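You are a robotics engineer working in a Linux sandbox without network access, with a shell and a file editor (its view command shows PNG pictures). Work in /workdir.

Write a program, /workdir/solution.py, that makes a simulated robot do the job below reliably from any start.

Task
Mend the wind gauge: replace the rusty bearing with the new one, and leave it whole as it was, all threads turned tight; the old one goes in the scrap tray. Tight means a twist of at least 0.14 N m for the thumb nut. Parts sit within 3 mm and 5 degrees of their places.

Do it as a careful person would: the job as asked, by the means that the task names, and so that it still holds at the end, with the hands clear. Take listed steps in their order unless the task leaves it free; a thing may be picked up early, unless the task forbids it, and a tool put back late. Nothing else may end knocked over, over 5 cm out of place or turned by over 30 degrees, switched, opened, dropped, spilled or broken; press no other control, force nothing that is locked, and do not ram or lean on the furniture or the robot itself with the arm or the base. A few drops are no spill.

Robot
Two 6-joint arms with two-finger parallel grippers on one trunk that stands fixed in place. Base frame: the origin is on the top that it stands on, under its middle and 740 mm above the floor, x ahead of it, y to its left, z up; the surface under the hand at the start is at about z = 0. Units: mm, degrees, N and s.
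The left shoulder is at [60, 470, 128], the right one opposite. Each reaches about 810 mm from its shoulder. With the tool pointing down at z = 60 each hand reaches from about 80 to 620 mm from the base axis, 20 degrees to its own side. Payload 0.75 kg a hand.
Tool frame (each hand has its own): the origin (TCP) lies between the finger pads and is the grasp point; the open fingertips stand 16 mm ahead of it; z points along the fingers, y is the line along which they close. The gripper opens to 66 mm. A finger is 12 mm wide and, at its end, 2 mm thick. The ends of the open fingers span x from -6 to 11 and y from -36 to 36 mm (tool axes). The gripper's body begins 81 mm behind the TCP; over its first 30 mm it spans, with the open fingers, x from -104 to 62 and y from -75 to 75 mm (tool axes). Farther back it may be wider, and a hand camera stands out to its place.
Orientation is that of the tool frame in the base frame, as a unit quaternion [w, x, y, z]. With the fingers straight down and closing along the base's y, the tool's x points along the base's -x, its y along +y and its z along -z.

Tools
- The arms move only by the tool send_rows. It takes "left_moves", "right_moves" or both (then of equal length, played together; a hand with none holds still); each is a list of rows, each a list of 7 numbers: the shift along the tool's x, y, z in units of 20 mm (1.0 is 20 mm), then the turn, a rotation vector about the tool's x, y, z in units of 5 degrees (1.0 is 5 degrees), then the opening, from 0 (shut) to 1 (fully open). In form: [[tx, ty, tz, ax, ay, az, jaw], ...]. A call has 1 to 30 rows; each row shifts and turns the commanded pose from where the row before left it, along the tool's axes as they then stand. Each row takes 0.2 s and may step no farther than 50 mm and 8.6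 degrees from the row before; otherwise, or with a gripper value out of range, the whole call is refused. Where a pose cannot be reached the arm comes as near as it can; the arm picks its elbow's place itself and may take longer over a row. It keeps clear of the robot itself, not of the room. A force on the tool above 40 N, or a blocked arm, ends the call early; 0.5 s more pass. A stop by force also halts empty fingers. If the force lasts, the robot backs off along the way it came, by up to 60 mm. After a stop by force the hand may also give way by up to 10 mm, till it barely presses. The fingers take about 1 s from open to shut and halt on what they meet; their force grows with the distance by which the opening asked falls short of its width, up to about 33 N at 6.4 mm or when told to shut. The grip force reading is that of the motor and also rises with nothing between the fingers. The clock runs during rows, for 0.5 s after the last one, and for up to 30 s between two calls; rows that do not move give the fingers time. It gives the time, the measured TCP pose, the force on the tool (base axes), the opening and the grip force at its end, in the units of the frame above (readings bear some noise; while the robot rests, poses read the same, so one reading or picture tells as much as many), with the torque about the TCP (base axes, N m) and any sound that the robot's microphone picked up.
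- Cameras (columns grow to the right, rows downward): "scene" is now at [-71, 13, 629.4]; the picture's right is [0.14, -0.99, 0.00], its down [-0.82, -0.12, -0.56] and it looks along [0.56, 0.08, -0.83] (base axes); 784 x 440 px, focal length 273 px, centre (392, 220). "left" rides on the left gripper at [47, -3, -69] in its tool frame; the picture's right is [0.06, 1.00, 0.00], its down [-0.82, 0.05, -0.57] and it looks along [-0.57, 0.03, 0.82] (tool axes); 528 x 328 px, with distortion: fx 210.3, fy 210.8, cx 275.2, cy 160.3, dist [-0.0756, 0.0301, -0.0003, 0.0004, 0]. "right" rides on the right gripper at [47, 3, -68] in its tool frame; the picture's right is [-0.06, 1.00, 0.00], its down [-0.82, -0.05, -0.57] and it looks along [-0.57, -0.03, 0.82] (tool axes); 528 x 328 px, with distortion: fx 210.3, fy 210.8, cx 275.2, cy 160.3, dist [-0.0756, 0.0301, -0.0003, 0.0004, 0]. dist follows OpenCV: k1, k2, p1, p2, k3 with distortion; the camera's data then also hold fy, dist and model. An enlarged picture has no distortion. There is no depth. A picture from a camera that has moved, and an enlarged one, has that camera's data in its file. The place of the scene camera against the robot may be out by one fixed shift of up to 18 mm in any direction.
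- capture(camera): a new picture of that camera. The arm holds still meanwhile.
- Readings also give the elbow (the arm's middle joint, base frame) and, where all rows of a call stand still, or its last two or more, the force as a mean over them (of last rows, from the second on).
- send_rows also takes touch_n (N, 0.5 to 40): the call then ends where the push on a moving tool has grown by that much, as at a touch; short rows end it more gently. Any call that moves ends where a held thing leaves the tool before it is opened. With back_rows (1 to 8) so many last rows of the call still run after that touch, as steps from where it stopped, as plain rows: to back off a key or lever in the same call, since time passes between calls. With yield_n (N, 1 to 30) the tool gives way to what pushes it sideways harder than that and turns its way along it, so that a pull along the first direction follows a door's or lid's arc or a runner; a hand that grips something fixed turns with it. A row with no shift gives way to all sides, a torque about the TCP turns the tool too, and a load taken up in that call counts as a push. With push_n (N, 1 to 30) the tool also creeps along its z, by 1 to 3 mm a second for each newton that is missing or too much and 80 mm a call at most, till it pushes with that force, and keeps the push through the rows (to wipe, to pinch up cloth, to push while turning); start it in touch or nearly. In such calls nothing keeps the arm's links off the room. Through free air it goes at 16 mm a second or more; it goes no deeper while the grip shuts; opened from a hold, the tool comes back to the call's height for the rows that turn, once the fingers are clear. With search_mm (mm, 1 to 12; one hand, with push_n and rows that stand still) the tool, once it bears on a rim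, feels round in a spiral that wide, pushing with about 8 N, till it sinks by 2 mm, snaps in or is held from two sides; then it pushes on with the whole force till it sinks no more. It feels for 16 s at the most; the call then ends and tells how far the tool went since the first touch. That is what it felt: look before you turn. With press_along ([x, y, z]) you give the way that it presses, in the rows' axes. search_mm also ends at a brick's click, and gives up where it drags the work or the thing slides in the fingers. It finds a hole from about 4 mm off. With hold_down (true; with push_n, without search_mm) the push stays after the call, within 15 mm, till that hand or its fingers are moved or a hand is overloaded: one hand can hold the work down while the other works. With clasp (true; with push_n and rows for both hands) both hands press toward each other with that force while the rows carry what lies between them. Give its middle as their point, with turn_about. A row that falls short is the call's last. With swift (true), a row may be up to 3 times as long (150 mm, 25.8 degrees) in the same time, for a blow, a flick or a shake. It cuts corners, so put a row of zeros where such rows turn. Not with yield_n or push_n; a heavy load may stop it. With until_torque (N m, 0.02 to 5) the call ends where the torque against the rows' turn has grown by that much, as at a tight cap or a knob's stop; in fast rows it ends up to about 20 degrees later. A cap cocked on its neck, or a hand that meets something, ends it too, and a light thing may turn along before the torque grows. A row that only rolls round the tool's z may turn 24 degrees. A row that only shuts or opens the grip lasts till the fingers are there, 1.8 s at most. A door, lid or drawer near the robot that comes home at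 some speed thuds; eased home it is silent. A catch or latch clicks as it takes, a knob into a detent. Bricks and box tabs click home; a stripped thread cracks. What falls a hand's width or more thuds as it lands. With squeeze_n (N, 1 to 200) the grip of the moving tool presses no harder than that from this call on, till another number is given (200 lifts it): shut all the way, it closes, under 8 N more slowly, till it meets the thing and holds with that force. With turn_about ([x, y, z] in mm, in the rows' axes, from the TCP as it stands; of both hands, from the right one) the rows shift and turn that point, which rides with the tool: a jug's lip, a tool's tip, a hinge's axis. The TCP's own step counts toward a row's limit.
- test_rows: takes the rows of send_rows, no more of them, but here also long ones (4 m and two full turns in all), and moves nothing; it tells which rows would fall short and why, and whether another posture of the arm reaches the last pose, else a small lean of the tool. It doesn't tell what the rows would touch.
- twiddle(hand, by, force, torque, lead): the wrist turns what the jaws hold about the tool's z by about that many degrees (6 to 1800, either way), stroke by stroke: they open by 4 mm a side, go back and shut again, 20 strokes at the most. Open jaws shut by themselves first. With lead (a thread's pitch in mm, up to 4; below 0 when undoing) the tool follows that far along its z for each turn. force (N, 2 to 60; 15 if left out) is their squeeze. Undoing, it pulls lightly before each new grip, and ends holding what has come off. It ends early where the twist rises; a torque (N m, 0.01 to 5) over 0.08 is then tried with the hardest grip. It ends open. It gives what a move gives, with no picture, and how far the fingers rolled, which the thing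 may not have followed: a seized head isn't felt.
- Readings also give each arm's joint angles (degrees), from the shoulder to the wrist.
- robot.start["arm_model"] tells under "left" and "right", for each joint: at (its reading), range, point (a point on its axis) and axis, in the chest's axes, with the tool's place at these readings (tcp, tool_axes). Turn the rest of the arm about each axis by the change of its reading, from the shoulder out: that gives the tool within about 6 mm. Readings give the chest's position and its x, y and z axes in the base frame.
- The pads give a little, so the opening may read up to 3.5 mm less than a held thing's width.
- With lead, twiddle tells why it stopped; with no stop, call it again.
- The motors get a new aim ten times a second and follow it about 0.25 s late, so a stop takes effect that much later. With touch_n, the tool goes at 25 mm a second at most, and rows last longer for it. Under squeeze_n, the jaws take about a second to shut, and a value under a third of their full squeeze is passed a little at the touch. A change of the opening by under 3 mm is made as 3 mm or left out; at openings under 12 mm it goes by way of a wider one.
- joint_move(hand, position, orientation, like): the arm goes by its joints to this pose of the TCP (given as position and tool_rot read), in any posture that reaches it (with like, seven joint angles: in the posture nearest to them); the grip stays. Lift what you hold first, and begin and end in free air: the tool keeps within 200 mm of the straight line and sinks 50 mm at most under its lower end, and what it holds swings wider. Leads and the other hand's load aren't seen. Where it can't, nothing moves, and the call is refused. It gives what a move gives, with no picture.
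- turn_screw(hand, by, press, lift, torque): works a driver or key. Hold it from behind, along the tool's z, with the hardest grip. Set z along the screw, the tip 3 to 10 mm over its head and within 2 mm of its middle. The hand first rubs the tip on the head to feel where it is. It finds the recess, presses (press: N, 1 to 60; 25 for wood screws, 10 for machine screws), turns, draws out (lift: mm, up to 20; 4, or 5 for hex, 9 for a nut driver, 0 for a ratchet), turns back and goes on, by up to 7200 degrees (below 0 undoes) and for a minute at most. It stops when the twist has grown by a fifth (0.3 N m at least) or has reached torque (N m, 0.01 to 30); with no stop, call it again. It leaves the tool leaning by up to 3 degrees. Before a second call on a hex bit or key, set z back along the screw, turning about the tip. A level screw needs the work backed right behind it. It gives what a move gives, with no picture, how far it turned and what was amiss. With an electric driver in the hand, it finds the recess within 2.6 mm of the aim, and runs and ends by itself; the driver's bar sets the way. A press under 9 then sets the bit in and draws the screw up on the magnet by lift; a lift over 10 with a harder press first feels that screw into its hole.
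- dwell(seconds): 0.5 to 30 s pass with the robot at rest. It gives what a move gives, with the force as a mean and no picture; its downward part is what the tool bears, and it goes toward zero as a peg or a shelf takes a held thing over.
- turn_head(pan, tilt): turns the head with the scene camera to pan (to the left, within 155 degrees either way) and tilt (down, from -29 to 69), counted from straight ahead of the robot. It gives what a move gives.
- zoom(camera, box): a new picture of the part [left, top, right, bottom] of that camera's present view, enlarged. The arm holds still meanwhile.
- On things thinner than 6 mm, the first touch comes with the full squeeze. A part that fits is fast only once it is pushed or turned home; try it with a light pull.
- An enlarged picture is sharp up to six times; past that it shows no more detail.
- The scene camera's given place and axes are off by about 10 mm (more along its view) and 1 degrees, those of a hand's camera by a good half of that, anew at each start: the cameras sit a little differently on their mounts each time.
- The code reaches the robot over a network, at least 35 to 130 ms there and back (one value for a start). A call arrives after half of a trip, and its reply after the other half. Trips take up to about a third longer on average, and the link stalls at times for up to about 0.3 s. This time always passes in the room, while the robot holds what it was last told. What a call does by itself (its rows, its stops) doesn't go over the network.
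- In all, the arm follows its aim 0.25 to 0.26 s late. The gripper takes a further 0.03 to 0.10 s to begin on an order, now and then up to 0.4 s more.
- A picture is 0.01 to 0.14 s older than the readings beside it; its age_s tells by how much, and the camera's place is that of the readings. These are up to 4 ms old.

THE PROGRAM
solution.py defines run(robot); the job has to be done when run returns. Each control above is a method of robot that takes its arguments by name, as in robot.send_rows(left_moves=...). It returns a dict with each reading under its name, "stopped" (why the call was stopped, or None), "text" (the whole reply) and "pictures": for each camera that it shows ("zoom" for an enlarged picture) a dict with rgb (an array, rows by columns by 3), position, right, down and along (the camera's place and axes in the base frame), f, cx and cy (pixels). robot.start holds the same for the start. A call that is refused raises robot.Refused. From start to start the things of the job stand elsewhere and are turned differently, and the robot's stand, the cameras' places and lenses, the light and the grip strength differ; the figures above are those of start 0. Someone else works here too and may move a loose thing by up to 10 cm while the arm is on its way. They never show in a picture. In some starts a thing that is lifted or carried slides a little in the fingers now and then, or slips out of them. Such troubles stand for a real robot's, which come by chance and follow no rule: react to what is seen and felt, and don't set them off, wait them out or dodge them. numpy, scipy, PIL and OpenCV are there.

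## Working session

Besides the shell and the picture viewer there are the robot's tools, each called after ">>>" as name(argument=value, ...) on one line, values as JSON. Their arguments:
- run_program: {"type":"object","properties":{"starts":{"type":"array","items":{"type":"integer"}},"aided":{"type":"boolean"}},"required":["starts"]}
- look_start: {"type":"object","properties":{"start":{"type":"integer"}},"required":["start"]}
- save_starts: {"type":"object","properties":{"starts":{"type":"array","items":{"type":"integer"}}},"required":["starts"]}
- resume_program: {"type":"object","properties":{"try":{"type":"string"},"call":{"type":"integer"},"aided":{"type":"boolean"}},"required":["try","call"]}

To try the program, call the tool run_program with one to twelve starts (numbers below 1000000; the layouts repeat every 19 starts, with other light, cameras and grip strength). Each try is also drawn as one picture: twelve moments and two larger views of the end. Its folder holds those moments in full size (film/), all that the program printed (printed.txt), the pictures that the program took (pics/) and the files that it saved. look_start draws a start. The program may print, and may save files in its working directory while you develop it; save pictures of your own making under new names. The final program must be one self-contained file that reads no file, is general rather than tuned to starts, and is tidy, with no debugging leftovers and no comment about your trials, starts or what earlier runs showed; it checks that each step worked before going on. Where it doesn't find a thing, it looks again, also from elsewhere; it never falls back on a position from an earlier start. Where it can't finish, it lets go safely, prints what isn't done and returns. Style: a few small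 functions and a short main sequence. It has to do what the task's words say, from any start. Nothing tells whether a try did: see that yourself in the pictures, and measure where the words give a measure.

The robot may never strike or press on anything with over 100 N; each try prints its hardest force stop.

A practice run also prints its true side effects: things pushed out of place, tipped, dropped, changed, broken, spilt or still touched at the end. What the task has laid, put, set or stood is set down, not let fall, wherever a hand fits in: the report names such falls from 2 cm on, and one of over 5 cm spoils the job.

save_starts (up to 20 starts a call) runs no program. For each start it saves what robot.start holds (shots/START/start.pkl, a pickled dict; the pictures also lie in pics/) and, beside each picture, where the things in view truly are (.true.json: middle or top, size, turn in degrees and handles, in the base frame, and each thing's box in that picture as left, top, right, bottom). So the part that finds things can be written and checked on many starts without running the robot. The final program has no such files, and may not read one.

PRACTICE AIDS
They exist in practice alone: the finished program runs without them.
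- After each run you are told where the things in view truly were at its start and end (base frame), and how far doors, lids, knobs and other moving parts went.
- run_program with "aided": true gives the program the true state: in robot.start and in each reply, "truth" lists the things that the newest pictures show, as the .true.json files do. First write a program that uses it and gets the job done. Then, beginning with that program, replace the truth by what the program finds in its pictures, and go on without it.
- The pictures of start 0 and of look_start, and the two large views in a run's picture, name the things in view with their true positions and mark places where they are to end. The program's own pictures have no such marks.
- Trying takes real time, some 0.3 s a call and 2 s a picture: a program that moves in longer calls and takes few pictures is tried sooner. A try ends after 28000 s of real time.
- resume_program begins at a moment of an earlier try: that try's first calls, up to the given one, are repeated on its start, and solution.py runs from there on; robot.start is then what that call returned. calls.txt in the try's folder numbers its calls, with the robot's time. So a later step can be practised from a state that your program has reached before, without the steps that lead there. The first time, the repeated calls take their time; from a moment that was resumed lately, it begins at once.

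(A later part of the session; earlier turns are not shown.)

View /workdir/pics/m0.png

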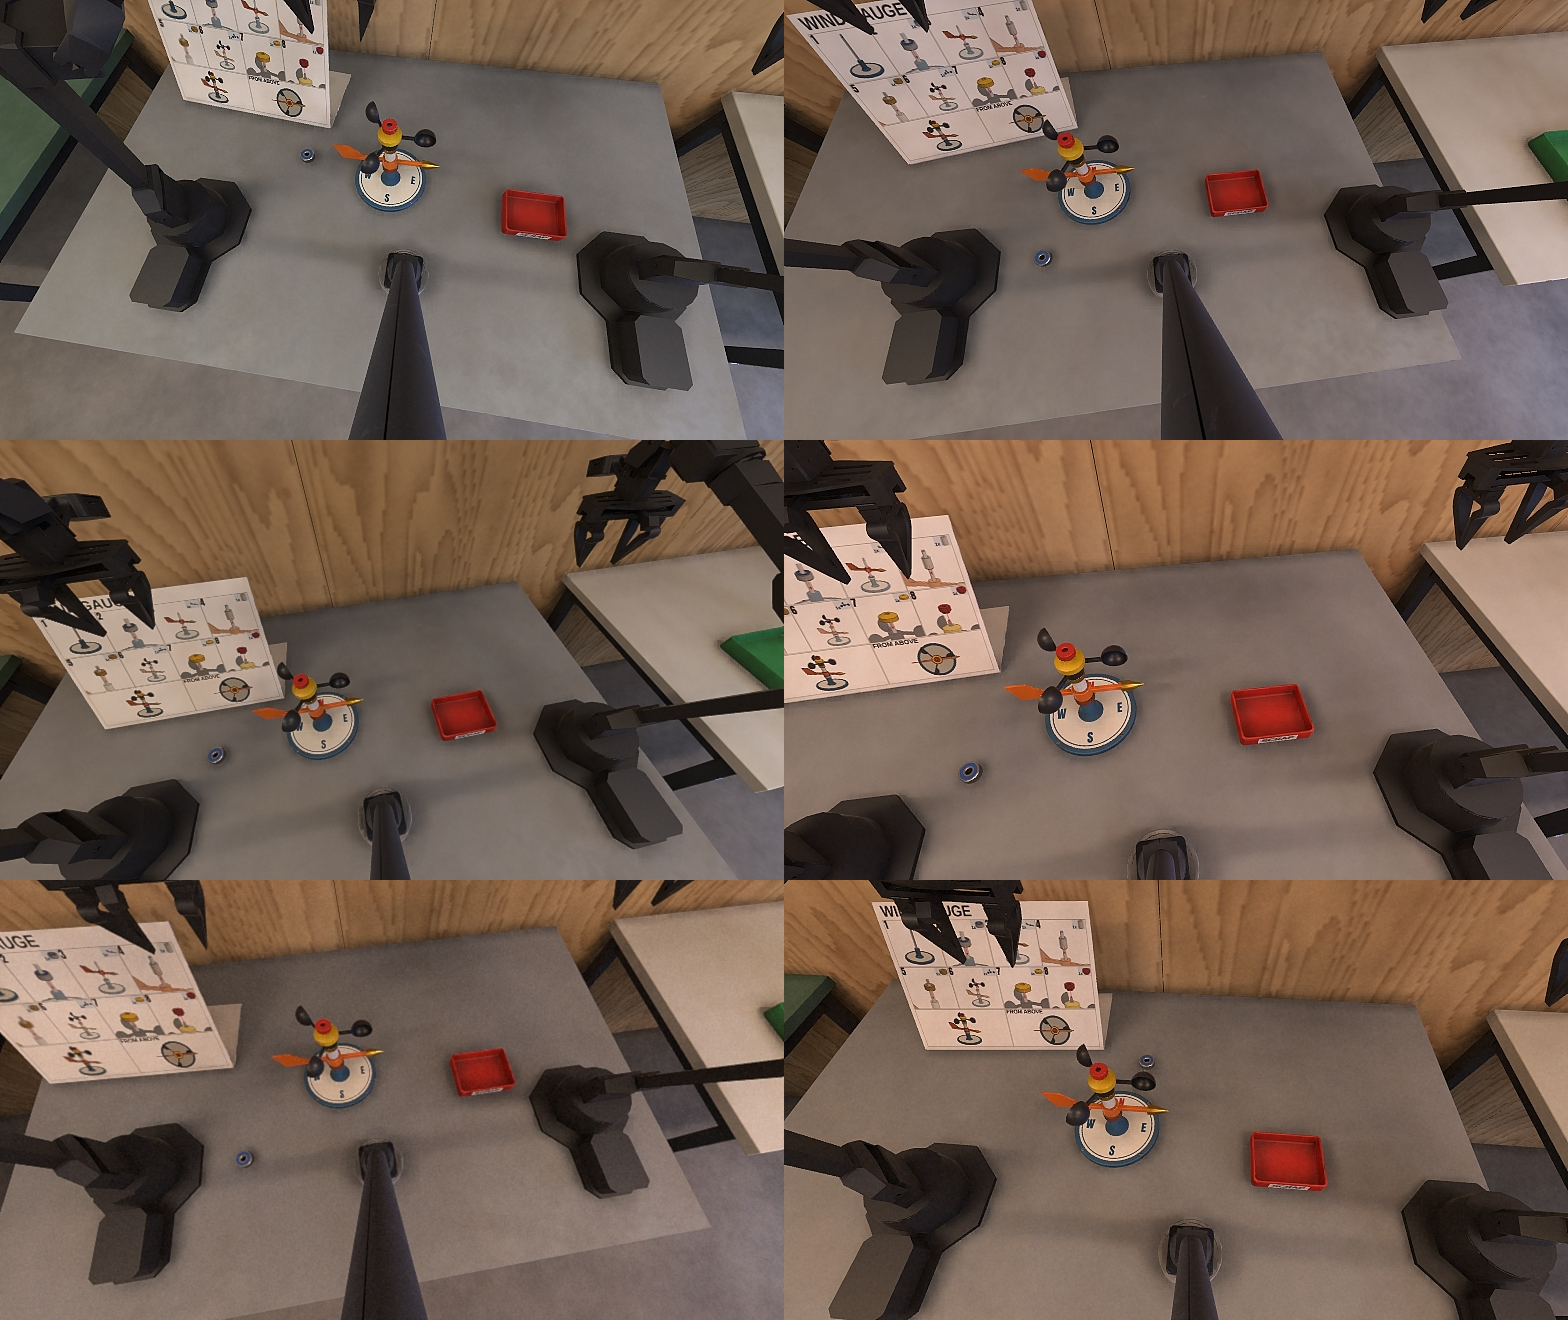

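View /workdir/pics/m1.png

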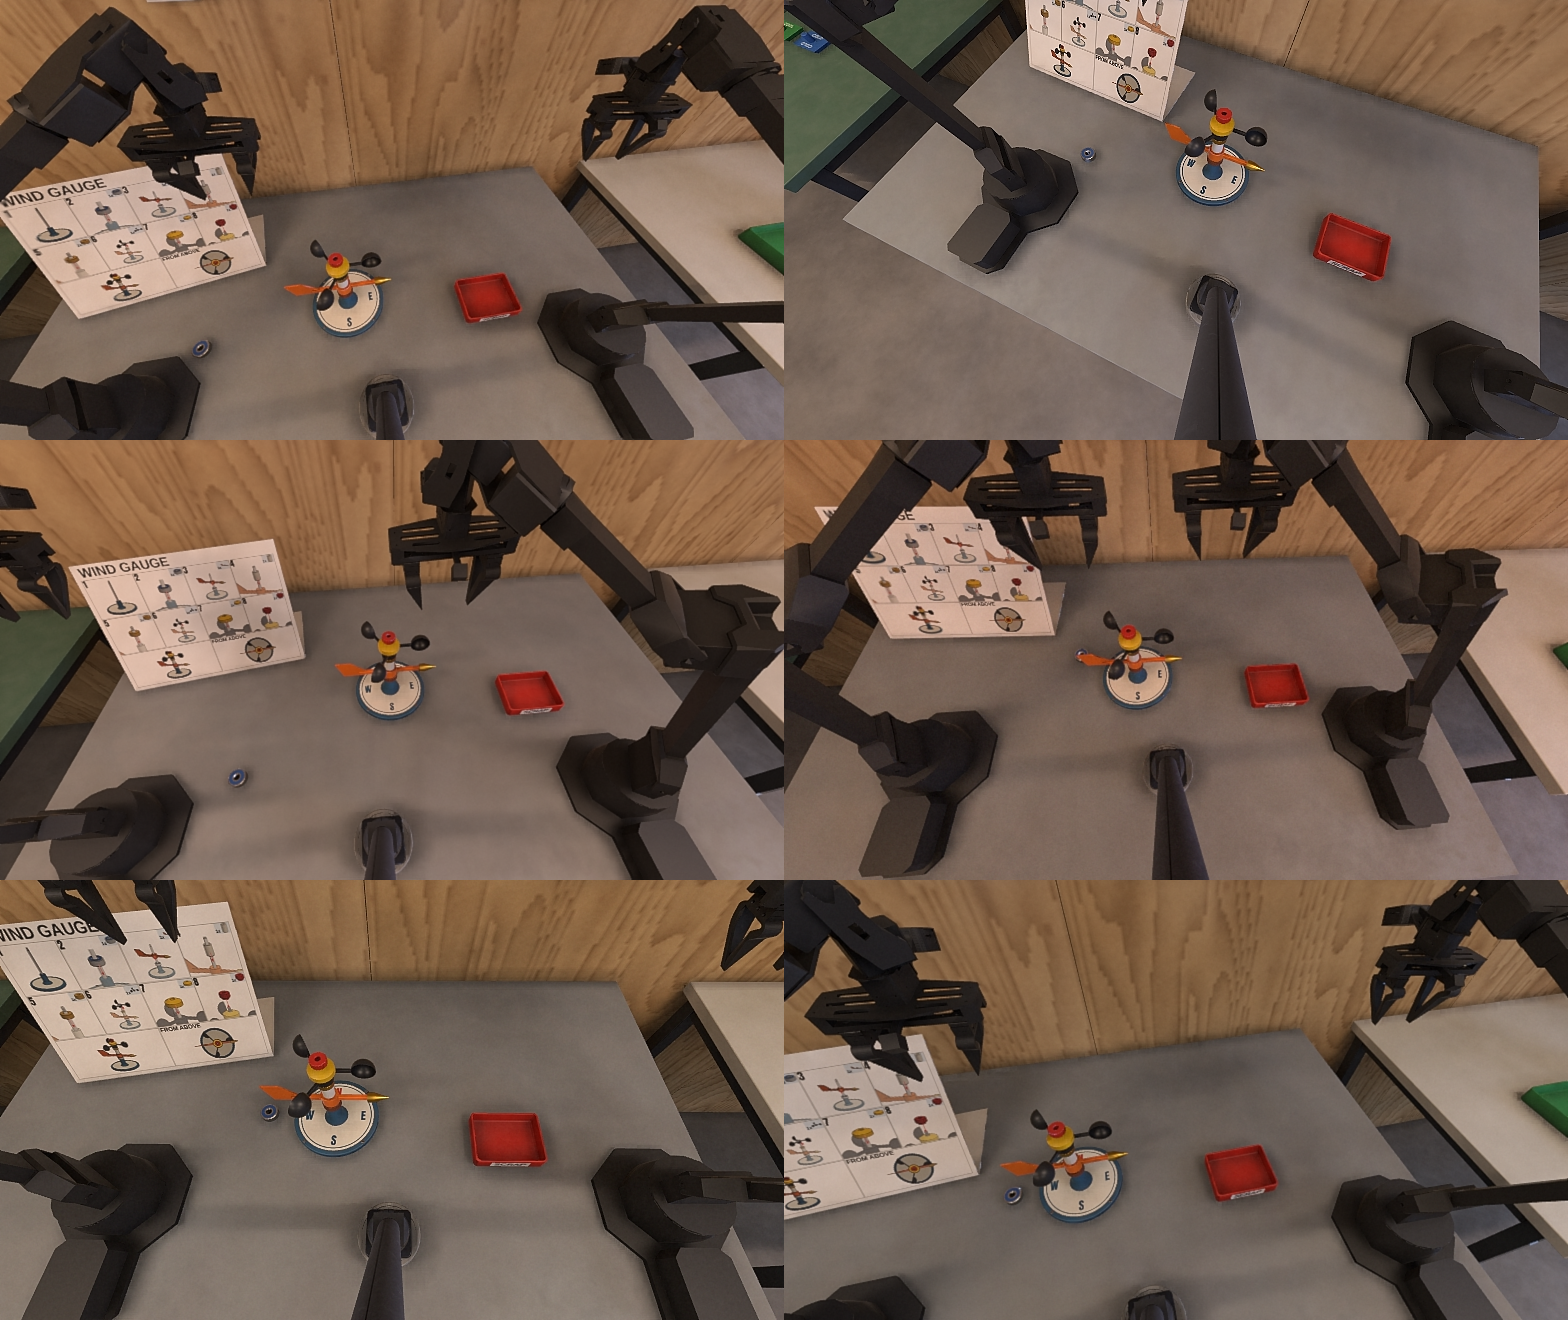

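View /workdir/pics/m2.png

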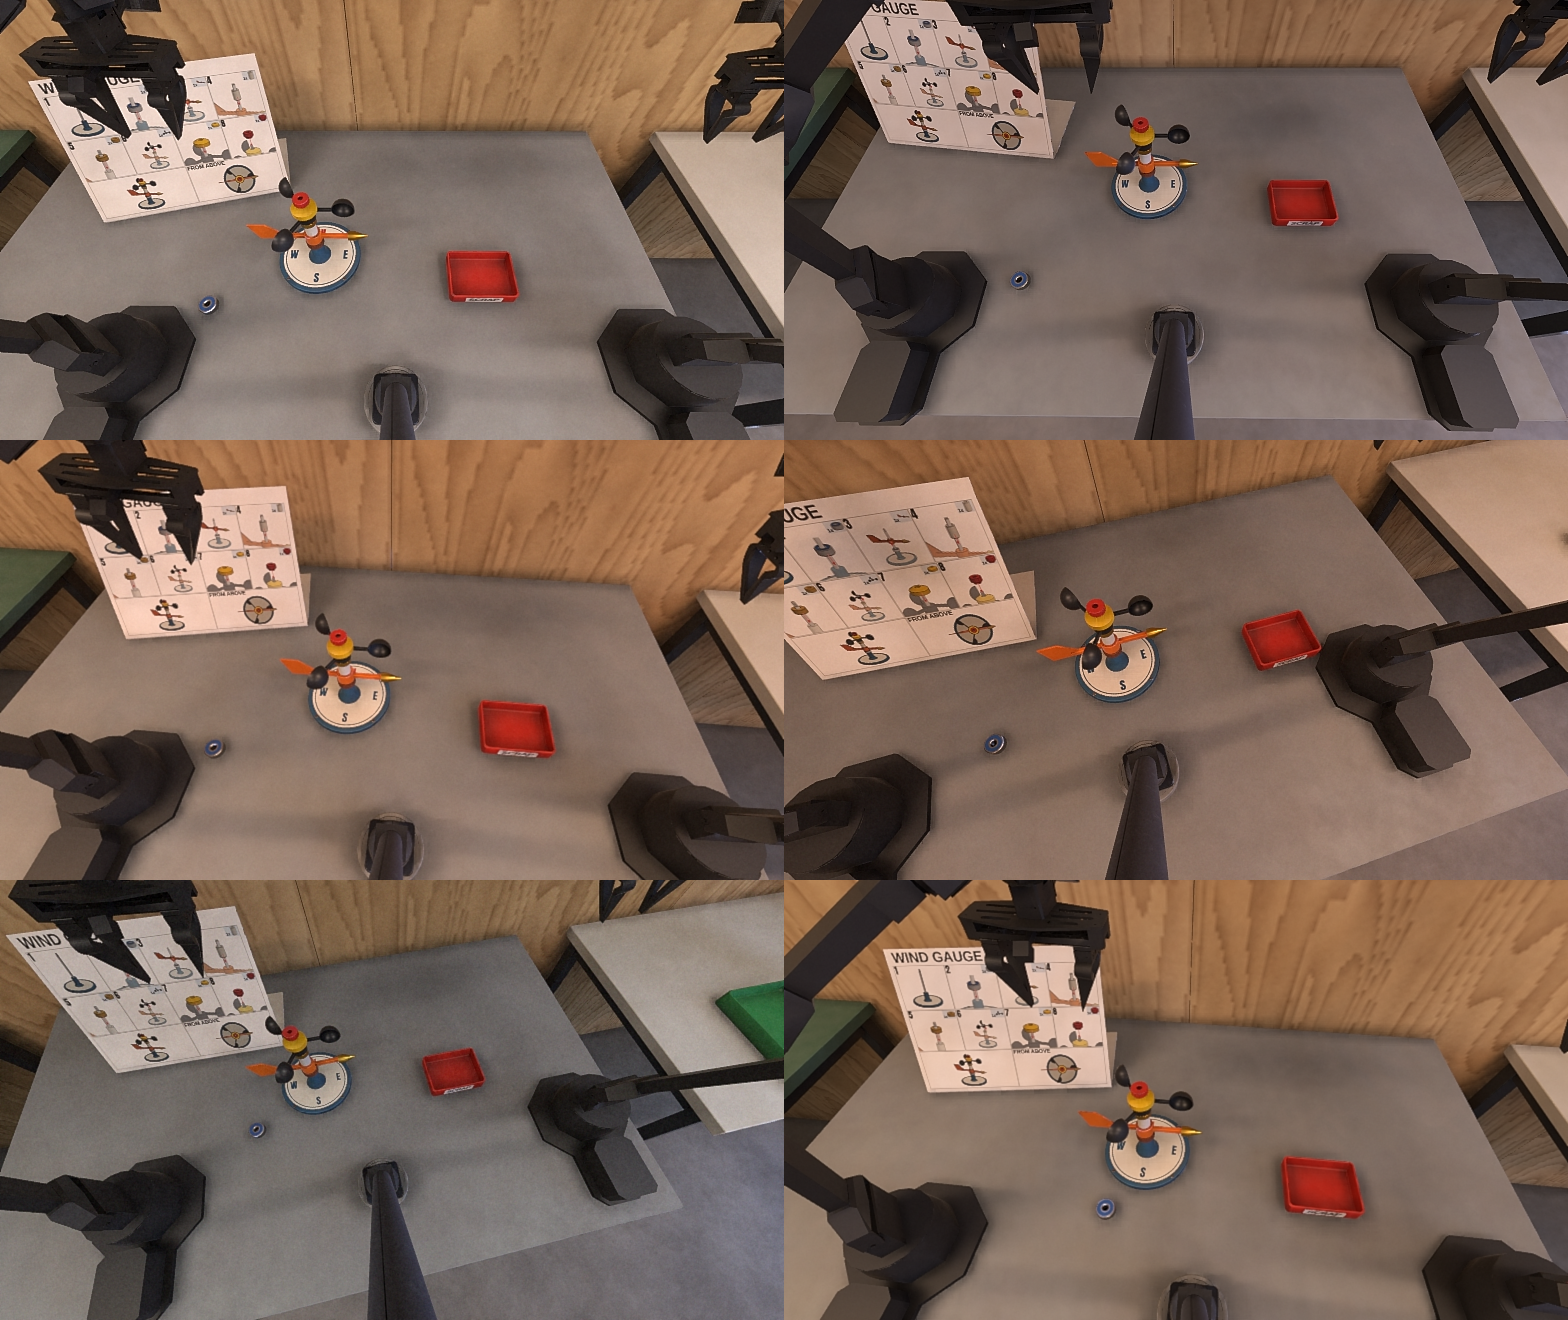

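```bash
cd /workdir; cat > solution.py <<'EOF'
import numpy as np
def run(robot):
    for box in ([183,55,283,130],[265,55,365,130],[190,115,290,190],[265,110,365,185],[300,160,420,270],[255,303,290,335]):
        r=robot.zoom(camera='scene',box=box)
        p=r['pictures']['zoom']
        print({k:(v if k!='rgb' else v.shape) for k,v in p.items()})
    print(r['text'])
    r=robot.capture(camera='left'); print(r['text'])
    r=robot.zoom(camera='left',box=[0,0,528,328]); p=r['pictures']['zoom']
    print({k:(v if k!='rgb' else v.shape) for k,v in p.items()})
    print(robot.start.get('truth'))
    print([m for m in dir(robot) if not m.startswith('_')])
EOF
```

```text
(no output)
```

>>> run_program(starts=[0], aided=true)

```text
start 0: the program ran to its end; ended at 1 s after 8 calls; force stops 0; side effects: none; picture: runs/002_start0/film.png
truly, at the start (base frame, mm): new bearing middle [34.0, 307.0, 7.0], turned 136.0 degrees; wind vane middle [276.0, 166.0, 97.0], turned -90.0 degrees; long spacer middle [276.0, 160.0, 114.0], turned -90.0 degrees; brass bush middle [276.0, 160.0, 136.0], turned -90.0 degrees; cup rotor middle [274.0, 145.0, 162.0], turned -90.0 degrees; rain hood middle [276.0, 160.0, 174.0], turned -90.0 degrees; thumb nut middle [276.0, 160.0, 192.0], turned -90.0 degrees; rusty bearing middle [276.0, 160.0, 67.0], turned -90.0 degrees; scrap tray top [226.0, -170.0, 4.0], turned -90.0 degrees; leaflet middle [520.0, 423.0, 133.0], turned -75.0 degrees; scrap tray middle [226.0, -170.0, 15.0], turned -90.0 degrees
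truly, at the end (base frame, mm): new bearing middle [34.0, 307.0, 7.0], turned 136.0 degrees; wind vane middle [276.0, 166.0, 97.0], turned -90.0 degrees; long spacer middle [276.0, 160.0, 114.0], turned -90.0 degrees; brass bush middle [276.0, 160.0, 136.0], turned -90.0 degrees; cup rotor middle [274.0, 145.0, 162.0], turned -90.0 degrees; rain hood middle [276.0, 160.0, 174.0], turned -90.0 degrees; thumb nut middle [276.0, 160.0, 192.0], turned -90.0 degrees; rusty bearing middle [276.0, 160.0, 67.0], turned -90.0 degrees; scrap tray top [226.0, -170.0, 4.0], turned -90.0 degrees; leaflet middle [520.0, 423.0, 133.0], turned -75.0 degrees; scrap tray middle [226.0, -170.0, 15.0], turned -90.0 degrees
0.9896,  0.    ]), 'down': array([-0.8179, -0.1191, -0.5629]), 'along': array([ 0.5571,  0.0811, -0.8265]), 'f': 1599.7, 'cx': 843.7, 'cy': 645.3, 'age_s': 0.021, 'rgb': (440, 784, 3)}
{'position': array([-71. ,  13. , 629.4]), 'right': array([ 0.1441, -0.9896,  0.    ]), 'down': array([-0.8179, -0.1191, -0.5629]), 'along': array([ 0.5571,  0.0811, -0.8265]), 'f': 1090.7, 'cx': 520.0, 'cy': 240.0, 'age_s': 0.045, 'rgb': (440, 784, 3)}
{'position': array([-71. ,  13. , 629.4]), 'right': array([ 0.1441, -0.9896,  0.    ]), 'down': array([-0.8179, -0.1191, -0.5629]), 'along': array([ 0.5571,  0.0811, -0.8265]), 'f': 3749.4, 'cx': 2035.1, 'cy': -1141.2, 'age_s': 0.048, 'rgb': (440, 784, 3)}
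13.75 times; it has an f, cx and cy of its own
taken
{'position': array([263. , 457.6, 420. ]), 'right': array([-0.0618,  0.9981,  0.0045]), 'down': array([0.8256, 0.0486, 0.5622]), 'along': array([ 0.5609,  0.0385, -0.8269]), 'f': 201.8, 'cx': 274.5, 'cy': 160.2, 'age_s': 0.022, 'rgb': (328, 528, 3)}
[{'name': 'new bearing', 'centre': [34.0, 307.0, 7.0], 'size': [35.0, 35.0, 14.0], 'yaw': 136.0, 'tilt': 0, 'foot_top_z': [0.0, 14.0]}, {'name': 'wind vane', 'centre': [276.0, 166.0, 97.0], 'size': [224.0, 32.0, 46.0], 'yaw': -90.0, 'tilt': 0, 'foot_top_z': [74.0, 120.0]}, {'name': 'long spacer', 'centre': [276.0, 160.0, 114.0], 'size': [22.0, 22.0, 32.0], 'yaw': -90.0, 'tilt': 0, 'foot_top_z': [98.0, 130.0]}, {'name': 'brass bush', 'centre': [276.0, 160.0, 136.0], 'size': [30.0, 30.0, 12.0], 'yaw': -90.0, 'tilt': 0, 'foot_top_z': [130.0, 142.0]}, {'name': 'cup rotor', 'centre': [274.0, 145.0, 162.0], 'size': [144.0, 152.0, 39.0], 'yaw': -90.0, 'tilt': 0, 'foot_top_z': [142.0, 181.0]}, {'name': 'rain hood', 'centre': [276.0, 160.0, 174.0], 'size': [44.0, 44.0, 16.0], 'yaw': -90.0, 'tilt': 0, 'foot_top_z': [166.0, 182.0]}, {'name': 'thumb nut', 'centre': [276.0, 160.0, 192.0], 'size': [28.0, 28.0, 17.0], 'yaw': -90.0, 'tilt': 0, 'foot_top_z': [184.0, 201.0]}, {'name': 'rusty bearing', 'centre': [276.0, 160.0, 67.0], 'size': [35.0, 35.0, 14.0], 'yaw': -90.0, 'tilt': 0, 'foot_top_z': [60.0, 74.0]}, {'name': 'scrap tray', 'top': [226.0, -170.0, 4.0], 'size': [120.0, 90.0], 'yaw': -90.0}, {'name': 'leaflet', 'centre': [520.0, 423.0, 133.0], 'size': [420.0, 193.0, 265.0], 'yaw': -75.0, 'tilt': 0, 'foot_top_z': [0.0, 265.0]}, {'name': 'scrap tray', 'centre': [226.0, -170.0, 15.0], 'size': [130.0, 100.0, 30.0], 'yaw': -90.0, 'tilt': 0, 'foot_top_z': [0.0, 30.0]}]
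['Refused', 'start']
```

```bash
cd /workdir; ls -R runs/002_start0; cat runs/002_start0/calls.txt; python3 -c "
from PIL import Image
import glob
fs=sorted(glob.glob('runs/002_start0/pics/*zoom*.png'))
print(fs)
W=Image.new('RGB',(784*2,440*3))
for j,f in enumerate(fs[:6]):
    W.paste(Image.open(f),((j%2)*784,(j//2)*440))
W.save('pics/m.png')
"
```

```text
runs/002_start0:
calls.txt
film
film.png
pics
printed.txt
solution.py

runs/002_start0/film:
00_0s.png
01_0s.png
02_0s.png
03_0s.png
04_0s.png
05_0s.png
06_1s.png
07_1s.png
08_1s.png
09_1s.png
10_1s.png
11_1s.png

runs/002_start0/pics:
000_left.json
000_left.png
000_right.json
000_right.png
000_scene.json
000_scene.png
001_zoom.json
001_zoom.png
002_zoom.json
002_zoom.png
003_zoom.json
003_zoom.png
004_zoom.json
004_zoom.png
005_zoom.json
005_zoom.png
006_zoom.json
006_zoom.png
007_left.json
007_left.png
008_zoom.json
008_zoom.png
1 0.1 s zoom
2 0.1 s zoom
3 0.2 s zoom
4 0.3 s zoom
5 0.4 s zoom
6 0.4 s zoom
7 0.5 s capture
8 0.6 s zoom
['runs/002_start0/pics/001_zoom.png', 'runs/002_start0/pics/002_zoom.png', 'runs/002_start0/pics/003_zoom.png', 'runs/002_start0/pics/004_zoom.png', 'runs/002_start0/pics/005_zoom.png', 'runs/002_start0/pics/006_zoom.png', 'runs/002_start0/pics/008_zoom.png']
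```

View /workdir/pics/m.png

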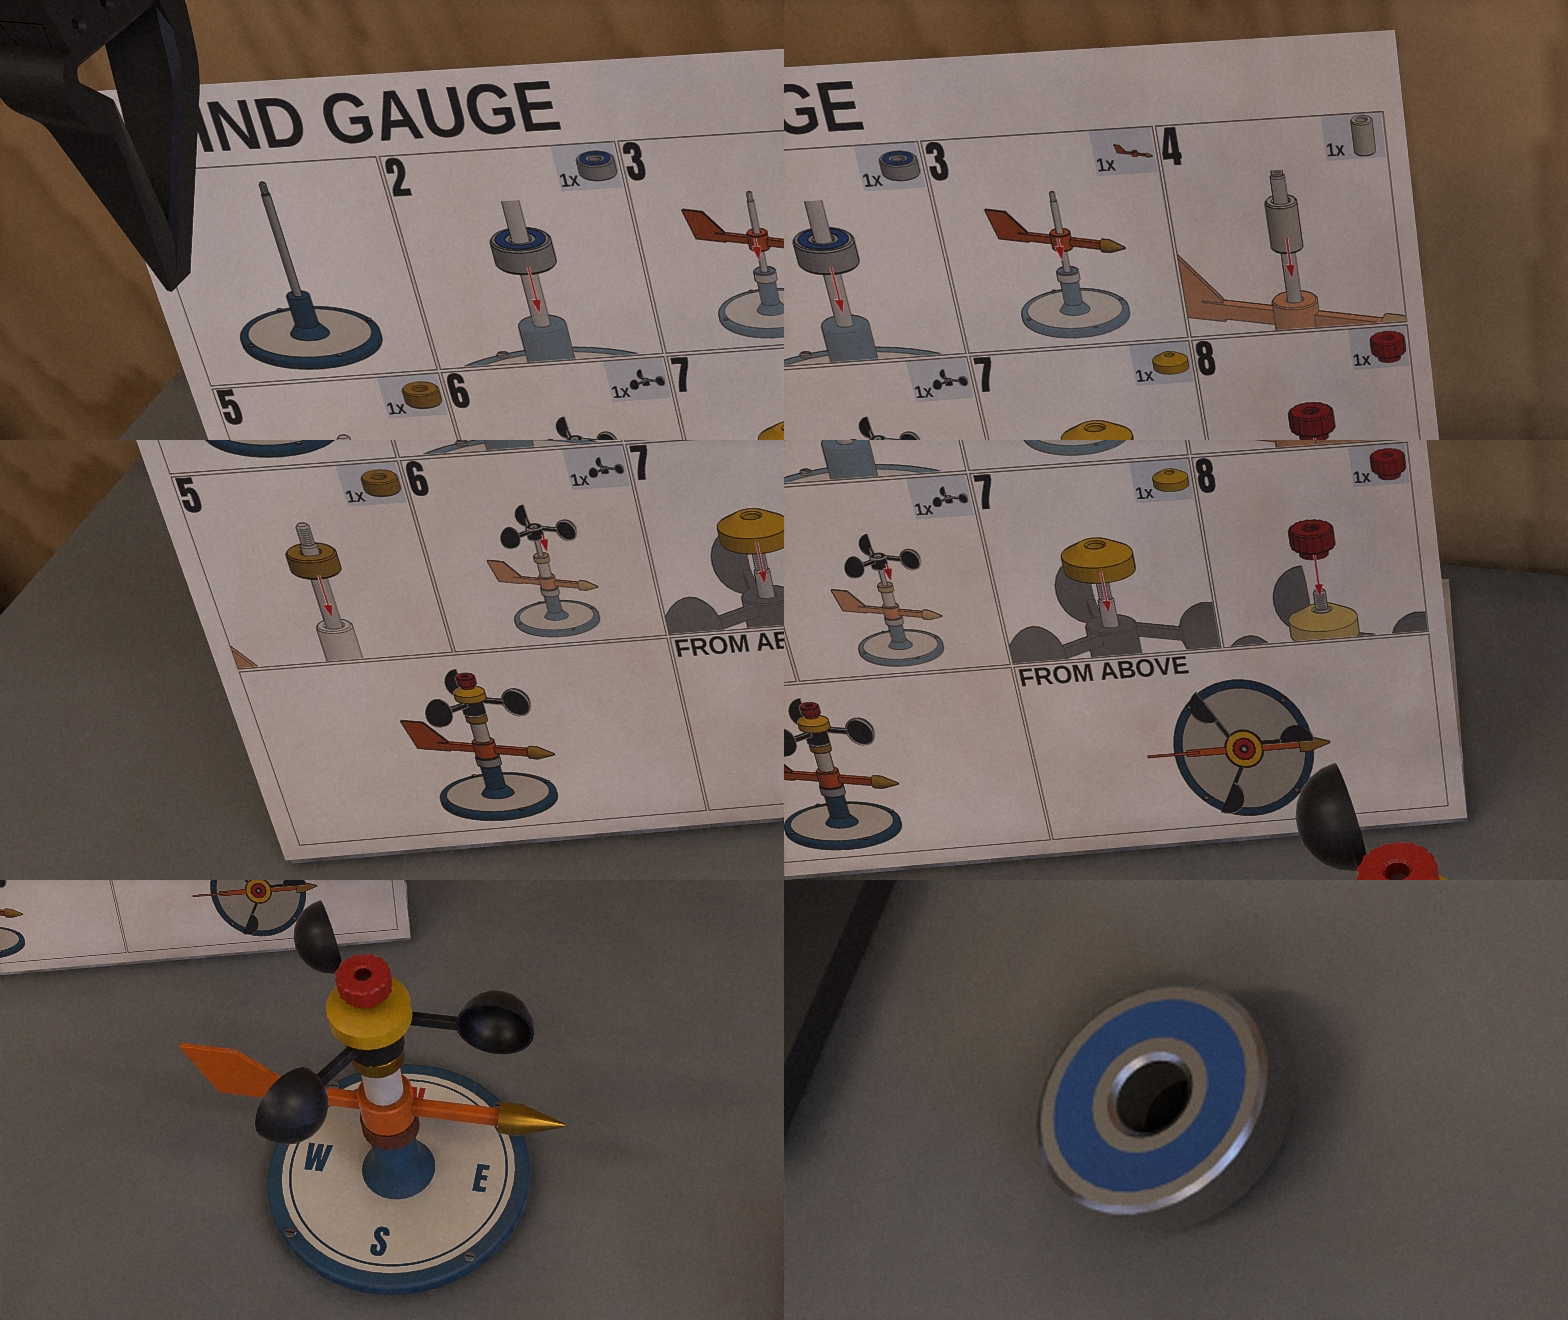

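```bash
mkdir -p /workdir/dev; cd /workdir; cat > dev/lib0.py <<'EOF'
import numpy as np, pickle
from scipy.spatial.transform import Rotation as Rot
np.set_printoptions(precision=2, suppress=True, linewidth=160)
SH={'left':np.array([60,470,128.]),'right':np.array([60,-470,128.])}
def qmat(q): return Rot.from_quat([q[1],q[2],q[3],q[0]]).as_matrix()
def matq(R):
    q=Rot.from_matrix(R).as_quat(); return [float(q[3]),float(q[0]),float(q[1]),float(q[2])]
def aim(az,tilt,roll=0):
    return (Rot.from_euler('z',az,degrees=True)*Rot.from_euler('y',180-tilt,degrees=True)*Rot.from_euler('z',roll,degrees=True)).as_matrix()
def azim(hand,p): return np.degrees(np.arctan2(p[1]-SH[hand][1],p[0]-SH[hand][0]))
LOG=[]
class Arm:
    def __init__(s,robot,hand):
        s.r=robot; s.h=hand; s.jaw=1.0; s.read(robot.start)
    def read(s,r):
        h=s.h
        s.p=np.array(r[h+'_position']); s.R=qmat(r[h+'_tool_rot']); s.last=r
        s.f=np.array(r[h+'_contact_force']); s.open=r[h+'_opening']; s.q=np.array(r[h+'_joint angles'])
        LOG.append({k:v for k,v in r.items() if k!='pictures'})
        return r
    def rows(s,p,R,step=20,turn=5):
        d=np.asarray(p,float)-s.p; w=Rot.from_matrix(s.R.T@R).as_rotvec()
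        n=max(1,int(np.ceil(np.linalg.norm(d)/step)),int(np.ceil(np.degrees(np.linalg.norm(w))/turn)))
        out=[];C=s.R
        for i in range(n):
            out.append([*(C.T@d/n/20),*(np.degrees(w)/n/5),s.jaw]); C=C@Rot.from_rotvec(w/n).as_matrix()
        return [[float(x) for x in r] for r in out]
    def send(s,rows,**k):
        for i in range(0,len(rows),30):
            r=s.read(s.r.send_rows(**{s.h+'_moves':rows[i:i+30]},**k))
            if r['stopped']: print('STOP',r['stopped']); break
        return r
    def go(s,p,R=None,step=20,turn=5,n=1,tag='',**k):
        R=s.R if R is None else R
        for i in range(n):
            r=s.send(s.rows(p,R,step,turn),**k)
            print(tag,'err',s.p-p,np.degrees(Rot.from_matrix(s.R@R.T).as_rotvec()),'f',s.f,'t',r['time_s'])
        return r
    def shift(s,d,n=1,**k):
        return s.send([[*map(float,s.R.T@np.array(d)/20/n),0,0,0,s.jaw]]*n,**k)
    def grip(s,jaw,n=1,**k):
        s.jaw=jaw; return s.send([[0,0,0,0,0,0,jaw]]*n,**k)
def proj(c,P):
    d=np.asarray(P,float)-c['position']; z=d@c['along']
    return np.array([c['cx']+c['f']*(d@c['right'])/z,c['cy']+c['f']*(d@c['down'])/z])
def zoom_at(robot,c,name,P,mm):
    u=proj(c,P); z=(np.asarray(P)-c['position'])@c['along']; h=c['f']*mm/z/2; H,W=c['rgb'].shape[:2]
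    b=[u[0]-h,u[1]-h,u[0]+h,u[1]+h]
    b=[int(np.clip(b[0],0,W-10)),int(np.clip(b[1],0,H-10)),int(np.clip(b[2],10,W)),int(np.clip(b[3],10,H))]
    return robot.zoom(camera=name,box=b)['pictures']['zoom']
def truth(r,name):
    for t in r.get('truth',[]):
        if t['name']==name and 'centre' in t: return t
def dump(): pickle.dump(LOG,open('log.pkl','wb'))
EOF
cat > dev/e1.py <<'EOF'
def run(robot):
    L=Arm(robot,'left'); sc=robot.start['pictures']['scene']
    G=np.array(truth(robot.start,'thumb nut')['centre']); az=azim('left',G)
    u=np.array([np.cos(np.radians(az)),np.sin(np.radians(az)),0])
    R=aim(az,45)
    p=G-u*60+[0,0,60]
    r=L.go(p,R,n=4); print(r['text']); print(r['pictures'].keys())
    zoom_at(robot,sc,'scene',p+[0,60,60],330)
    robot.capture(camera='left')
    for d in ([0,0,0],[0,0,0]):
        a=L.p.copy(); L.shift(d); print(d,L.p-a)
    for ax in range(3):
        for sg in (1,-1):
            o=[]
            for i in range(8):
                d=np.zeros(3); d[ax]=sg*1.0
                a=L.p.copy(); L.shift(d); o.append(L.p-a)
            print(ax,sg); print(np.array(o).T)
    L.go(G-u*25+[0,0,15],R,n=3)
    robot.capture(camera='left')
    robot.zoom(camera='left',box=[150,100,400,300])
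    dump()
EOF
cat dev/lib0.py dev/e1.py > solution.py
```

```text
(no output)
```

>>> run_program(starts=[4], aided=true)

```text
start 4: the program ran to its end; ended at 50 s after 61 calls; force stops 0; side effects: none; picture: runs/003_start4/film.png
truly, at the start (base frame, mm): new bearing middle [185.0, 314.0, 7.0], turned -170.0 degrees; wind vane middle [276.0, 116.0, 97.0], turned -90.0 degrees; long spacer middle [276.0, 110.0, 114.0], turned -90.0 degrees; brass bush middle [276.0, 110.0, 136.0], turned -90.0 degrees; cup rotor middle [274.0, 95.0, 162.0], turned -90.0 degrees; rain hood middle [276.0, 110.0, 174.0], turned -90.0 degrees; thumb nut middle [276.0, 110.0, 192.0], turned -90.0 degrees; rusty bearing middle [276.0, 110.0, 67.0], turned -90.0 degrees; scrap tray top [226.0, -220.0, 4.0], turned -90.0 degrees; leaflet middle [478.0, 513.0, 133.0], turned -87.0 degrees; scrap tray middle [226.0, -220.0, 15.0], turned -90.0 degrees
truly, at the end (base frame, mm): new bearing middle [185.0, 314.0, 7.0], turned -170.0 degrees; wind vane middle [276.0, 116.0, 97.0], turned -90.0 degrees; long spacer middle [276.0, 110.0, 114.0], turned -90.0 degrees; brass bush middle [276.0, 110.0, 136.0], turned -90.0 degrees; cup rotor middle [274.0, 95.0, 162.0], turned -90.0 degrees; rain hood middle [276.0, 110.0, 174.0], turned -90.0 degrees; thumb nut middle [276.0, 110.0, 192.0], turned -90.0 degrees; rusty bearing middle [276.0, 110.0, 67.0], turned -90.0 degrees; scrap tray top [226.0, -220.0, 4.0], turned -90.0 degrees; scrap tray middle [226.0, -220.0, 15.0], turned -90.0 degrees; leaflet middle [478.0, 513.0, 133.0], turned -87.0 degrees
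 err [ 2.37  0.45 -1.4 ] [ 0.39 -0.05  0.19] f [ 4.4 -7.   3.5] t 3.6
 err [ 0.27 -0.65 -0.5 ] [ 0.18 -0.22  0.14] f [ 5.4 -4.   1.8] t 4.4
 err [-2.43 -0.85  1.2 ] [-0.31  0.13 -0.26] f [ 2.3 -6.9  2.6] t 5.2
 err [-2.03 -0.45  1.  ] [-0.1  -0.21 -0.54] f [ 1.  -3.3  2.8] t 6.0
time_s: 6.0
left_position: [243.1, 161.0, 253.0]
left_tool_rot: [0.334, 0.459, 0.801, -0.19]
left_contact_force: [1.0, -3.3, 2.8]
left_wrist_torque: [0.04, 0.09, 0.03]
left_opening: 66.0
left_gripper_force: 0.0
left_joint angles: [59.3, -26.6, 0.0, 122.2, 0.1, 39.3, -0.4]
left_elbow: [19.0, 540.0, 423.0]
right_position: [300.4, -469.9, 324.3]
right_tool_rot: [-0.008, 0.003, 1.0, 0.0]
right_contact_force: [0.8, -0.3, 0.3]
right_wrist_torque: [0.05, 0.08, 0.02]
right_opening: 66.0
right_gripper_force: 0.2
right_joint angles: [0.0, -19.0, 0.0, 91.0, 0.0, 109.0, 0.2]
right_elbow: [18.0, -469.9, 430.8]
left joints allow a turn about the tool's z of: [170.0, -170.0]
chest position: [-0.2, -0.1, 128.0]
chest axes: [[1.0, 0.0, 0.0], [0.0, 1.0, 0.0], [0.0, 0.0, 1.0]]
head pan, tilt: [-6.1, 54.0]
dict_keys([])
[0, 0, 0] [ 0.   0.1 -0.1]
[0, 0, 0] [ 0.   0.  -0.1]
0 1
[[ 0.1  0.9  1.4  0.4  1.2  0.9  0.4  0.4]
 [ 0.2  0.4  1.  -0.2  0.6  0.3 -0.3  0. ]
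 [-0.2  0.2  0.   0.3 -0.8 -0.2 -1.  -0.4]]
0 -1
[[ 0.3  0.4  0.5  0.   0.1 -0.3 -1.2 -0.4]
 [ 0.1  0.2  0.3  0.6  0.  -0.1 -0.2  0. ]
 [-0.2  0.1 -0.2 -0.4  0.   0.   0.4  1. ]]
1 1
[[-0.1 -0.7 -0.3 -0.8 -0.6 -0.9  0.  -0.3]
 [ 0.   0.8  0.2  0.9  0.2  0.9  0.1  1.1]
 [-0.1  0.4  0.2  0.2  0.  -0.1 -0.1  0.1]]
1 -1
[[ 0.   0.3  0.2  1.  -0.7  0.4  0.3 -0.5]
 [ 0.1  0.2  0.1  0.5 -0.6 -0.5 -0.3 -0.8]
 [-0.1 -0.1 -0.1 -0.2 -0.3 -0.6 -0.7 -1.1]]
2 1
[[-0.5  0.1  0.   0.  -0.1 -0.1  0.1 -0.2]
 [-0.5 -0.1 -0.2  0.1  0.1  0.  -0.1  0.2]
 [-0.2  1.3  0.3  0.9  0.1  1.1  0.9  0.5]]
2 -1
[[ 0.  -0.1  0.2 -0.1  0.8  0.2  0.1  0. ]
 [-0.2 -0.6 -0.3 -0.2 -0.7 -0.5 -0.3  0.1]
 [ 0.3  0.4  0.3  0.5  0.7  0.5 -0.2 -0.2]]
 err [0.16 0.16 0.3 ] [-0.32 -0.06  0.19] f [ 1.3 -0.9  4.1] t 47.9
 err [-1.14  0.66 -3.2 ] [ 0.31  0.36 -0.09] f [-2.4  1.5  1. ] t 48.7
 err [-1.64  0.56 -3.4 ] [ 0.59  0.28 -0.49] f [-3.7  3.8 -2. ] t 49.5
```

```bash
cd /workdir; d=$(ls -d runs/* | tail -1); cat $d/printed.txt; ls $d $d/pics | head -30
```

```text
 err [ 2.37  0.45 -1.4 ] [ 0.39 -0.05  0.19] f [ 4.4 -7.   3.5] t 3.6
 err [ 0.27 -0.65 -0.5 ] [ 0.18 -0.22  0.14] f [ 5.4 -4.   1.8] t 4.4
 err [-2.43 -0.85  1.2 ] [-0.31  0.13 -0.26] f [ 2.3 -6.9  2.6] t 5.2
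 err [-2.03 -0.45  1.  ] [-0.1  -0.21 -0.54] f [ 1.  -3.3  2.8] t 6.0
time_s: 6.0
left_position: [243.1, 161.0, 253.0]
left_tool_rot: [0.334, 0.459, 0.801, -0.19]
left_contact_force: [1.0, -3.3, 2.8]
left_wrist_torque: [0.04, 0.09, 0.03]
left_opening: 66.0
left_gripper_force: 0.0
left_joint angles: [59.3, -26.6, 0.0, 122.2, 0.1, 39.3, -0.4]
left_elbow: [19.0, 540.0, 423.0]
right_position: [300.4, -469.9, 324.3]
right_tool_rot: [-0.008, 0.003, 1.0, 0.0]
right_contact_force: [0.8, -0.3, 0.3]
right_wrist_torque: [0.05, 0.08, 0.02]
right_opening: 66.0
right_gripper_force: 0.2
right_joint angles: [0.0, -19.0, 0.0, 91.0, 0.0, 109.0, 0.2]
right_elbow: [18.0, -469.9, 430.8]
left joints allow a turn about the tool's z of: [170.0, -170.0]
chest position: [-0.2, -0.1, 128.0]
chest axes: [[1.0, 0.0, 0.0], [0.0, 1.0, 0.0], [0.0, 0.0, 1.0]]
head pan, tilt: [-6.1, 54.0]
dict_keys([])
[0, 0, 0] [ 0.   0.1 -0.1]
[0, 0, 0] [ 0.   0.  -0.1]
0 1
[[ 0.1  0.9  1.4  0.4  1.2  0.9  0.4  0.4]
 [ 0.2  0.4  1.  -0.2  0.6  0.3 -0.3  0. ]
 [-0.2  0.2  0.   0.3 -0.8 -0.2 -1.  -0.4]]
0 -1
[[ 0.3  0.4  0.5  0.   0.1 -0.3 -1.2 -0.4]
 [ 0.1  0.2  0.3  0.6  0.  -0.1 -0.2  0. ]
 [-0.2  0.1 -0.2 -0.4  0.   0.   0.4  1. ]]
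1 1
[[-0.1 -0.7 -0.3 -0.8 -0.6 -0.9  0.  -0.3]
 [ 0.   0.8  0.2  0.9  0.2  0.9  0.1  1.1]
 [-0.1  0.4  0.2  0.2  0.  -0.1 -0.1  0.1]]
1 -1
[[ 0.   0.3  0.2  1.  -0.7  0.4  0.3 -0.5]
 [ 0.1  0.2  0.1  0.5 -0.6 -0.5 -0.3 -0.8]
 [-0.1 -0.1 -0.1 -0.2 -0.3 -0.6 -0.7 -1.1]]
2 1
[[-0.5  0.1  0.   0.  -0.1 -0.1  0.1 -0.2]
 [-0.5 -0.1 -0.2  0.1  0.1  0.  -0.1  0.2]
 [-0.2  1.3  0.3  0.9  0.1  1.1  0.9  0.5]]
2 -1
[[ 0.  -0.1  0.2 -0.1  0.8  0.2  0.1  0. ]
 [-0.2 -0.6 -0.3 -0.2 -0.7 -0.5 -0.3  0.1]
 [ 0.3  0.4  0.3  0.5  0.7  0.5 -0.2 -0.2]]
 err [0.16 0.16 0.3 ] [-0.32 -0.06  0.19] f [ 1.3 -0.9  4.1] t 47.9
 err [-1.14  0.66 -3.2 ] [ 0.31  0.36 -0.09] f [-2.4  1.5  1. ] t 48.7
 err [-1.64  0.56 -3.4 ] [ 0.59  0.28 -0.49] f [-3.7  3.8 -2. ] t 49.5
runs/003_start4:
calls.txt
film
film.png
log.pkl
pics
printed.txt
solution.py

runs/003_start4/pics:
000_left.json
000_left.png
000_right.json
000_right.png
000_scene.json
000_scene.png
006_zoom.json
006_zoom.png
007_left.json
007_left.png
069_left.json
069_left.png
070_zoom.json
070_zoom.png
```

```bash
cd /workdir; cat > dev/mont.py <<'EOF'
import sys,glob
from PIL import Image, ImageDraw
# usage: mont.py cols scale files...
cols=int(sys.argv[1]); sc=float(sys.argv[2]); fs=sys.argv[3:]
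ims=[Image.open(f).convert('RGB') for f in fs]
ims=[i.resize((int(i.width*sc),int(i.height*sc)),Image.LANCZOS) for i in ims]
w=max(i.width for i in ims); h=max(i.height for i in ims)
W=Image.new('RGB',(w*cols,h*((len(ims)+cols-1)//cols)))
for j,(i,f) in enumerate(zip(ims,fs)):
    ImageDraw.Draw(i).text((3,3),f.split('/')[-1],fill=(0,255,0)); W.paste(i,((j%cols)*w,(j//cols)*h))
W.save('/workdir/pics/m.png')
EOF
d=runs/003_start4/pics; python3 dev/mont.py 2 1 $d/006_zoom.png $d/007_left.png $d/069_left.png $d/070_zoom.png
```

```text
(no output)
```

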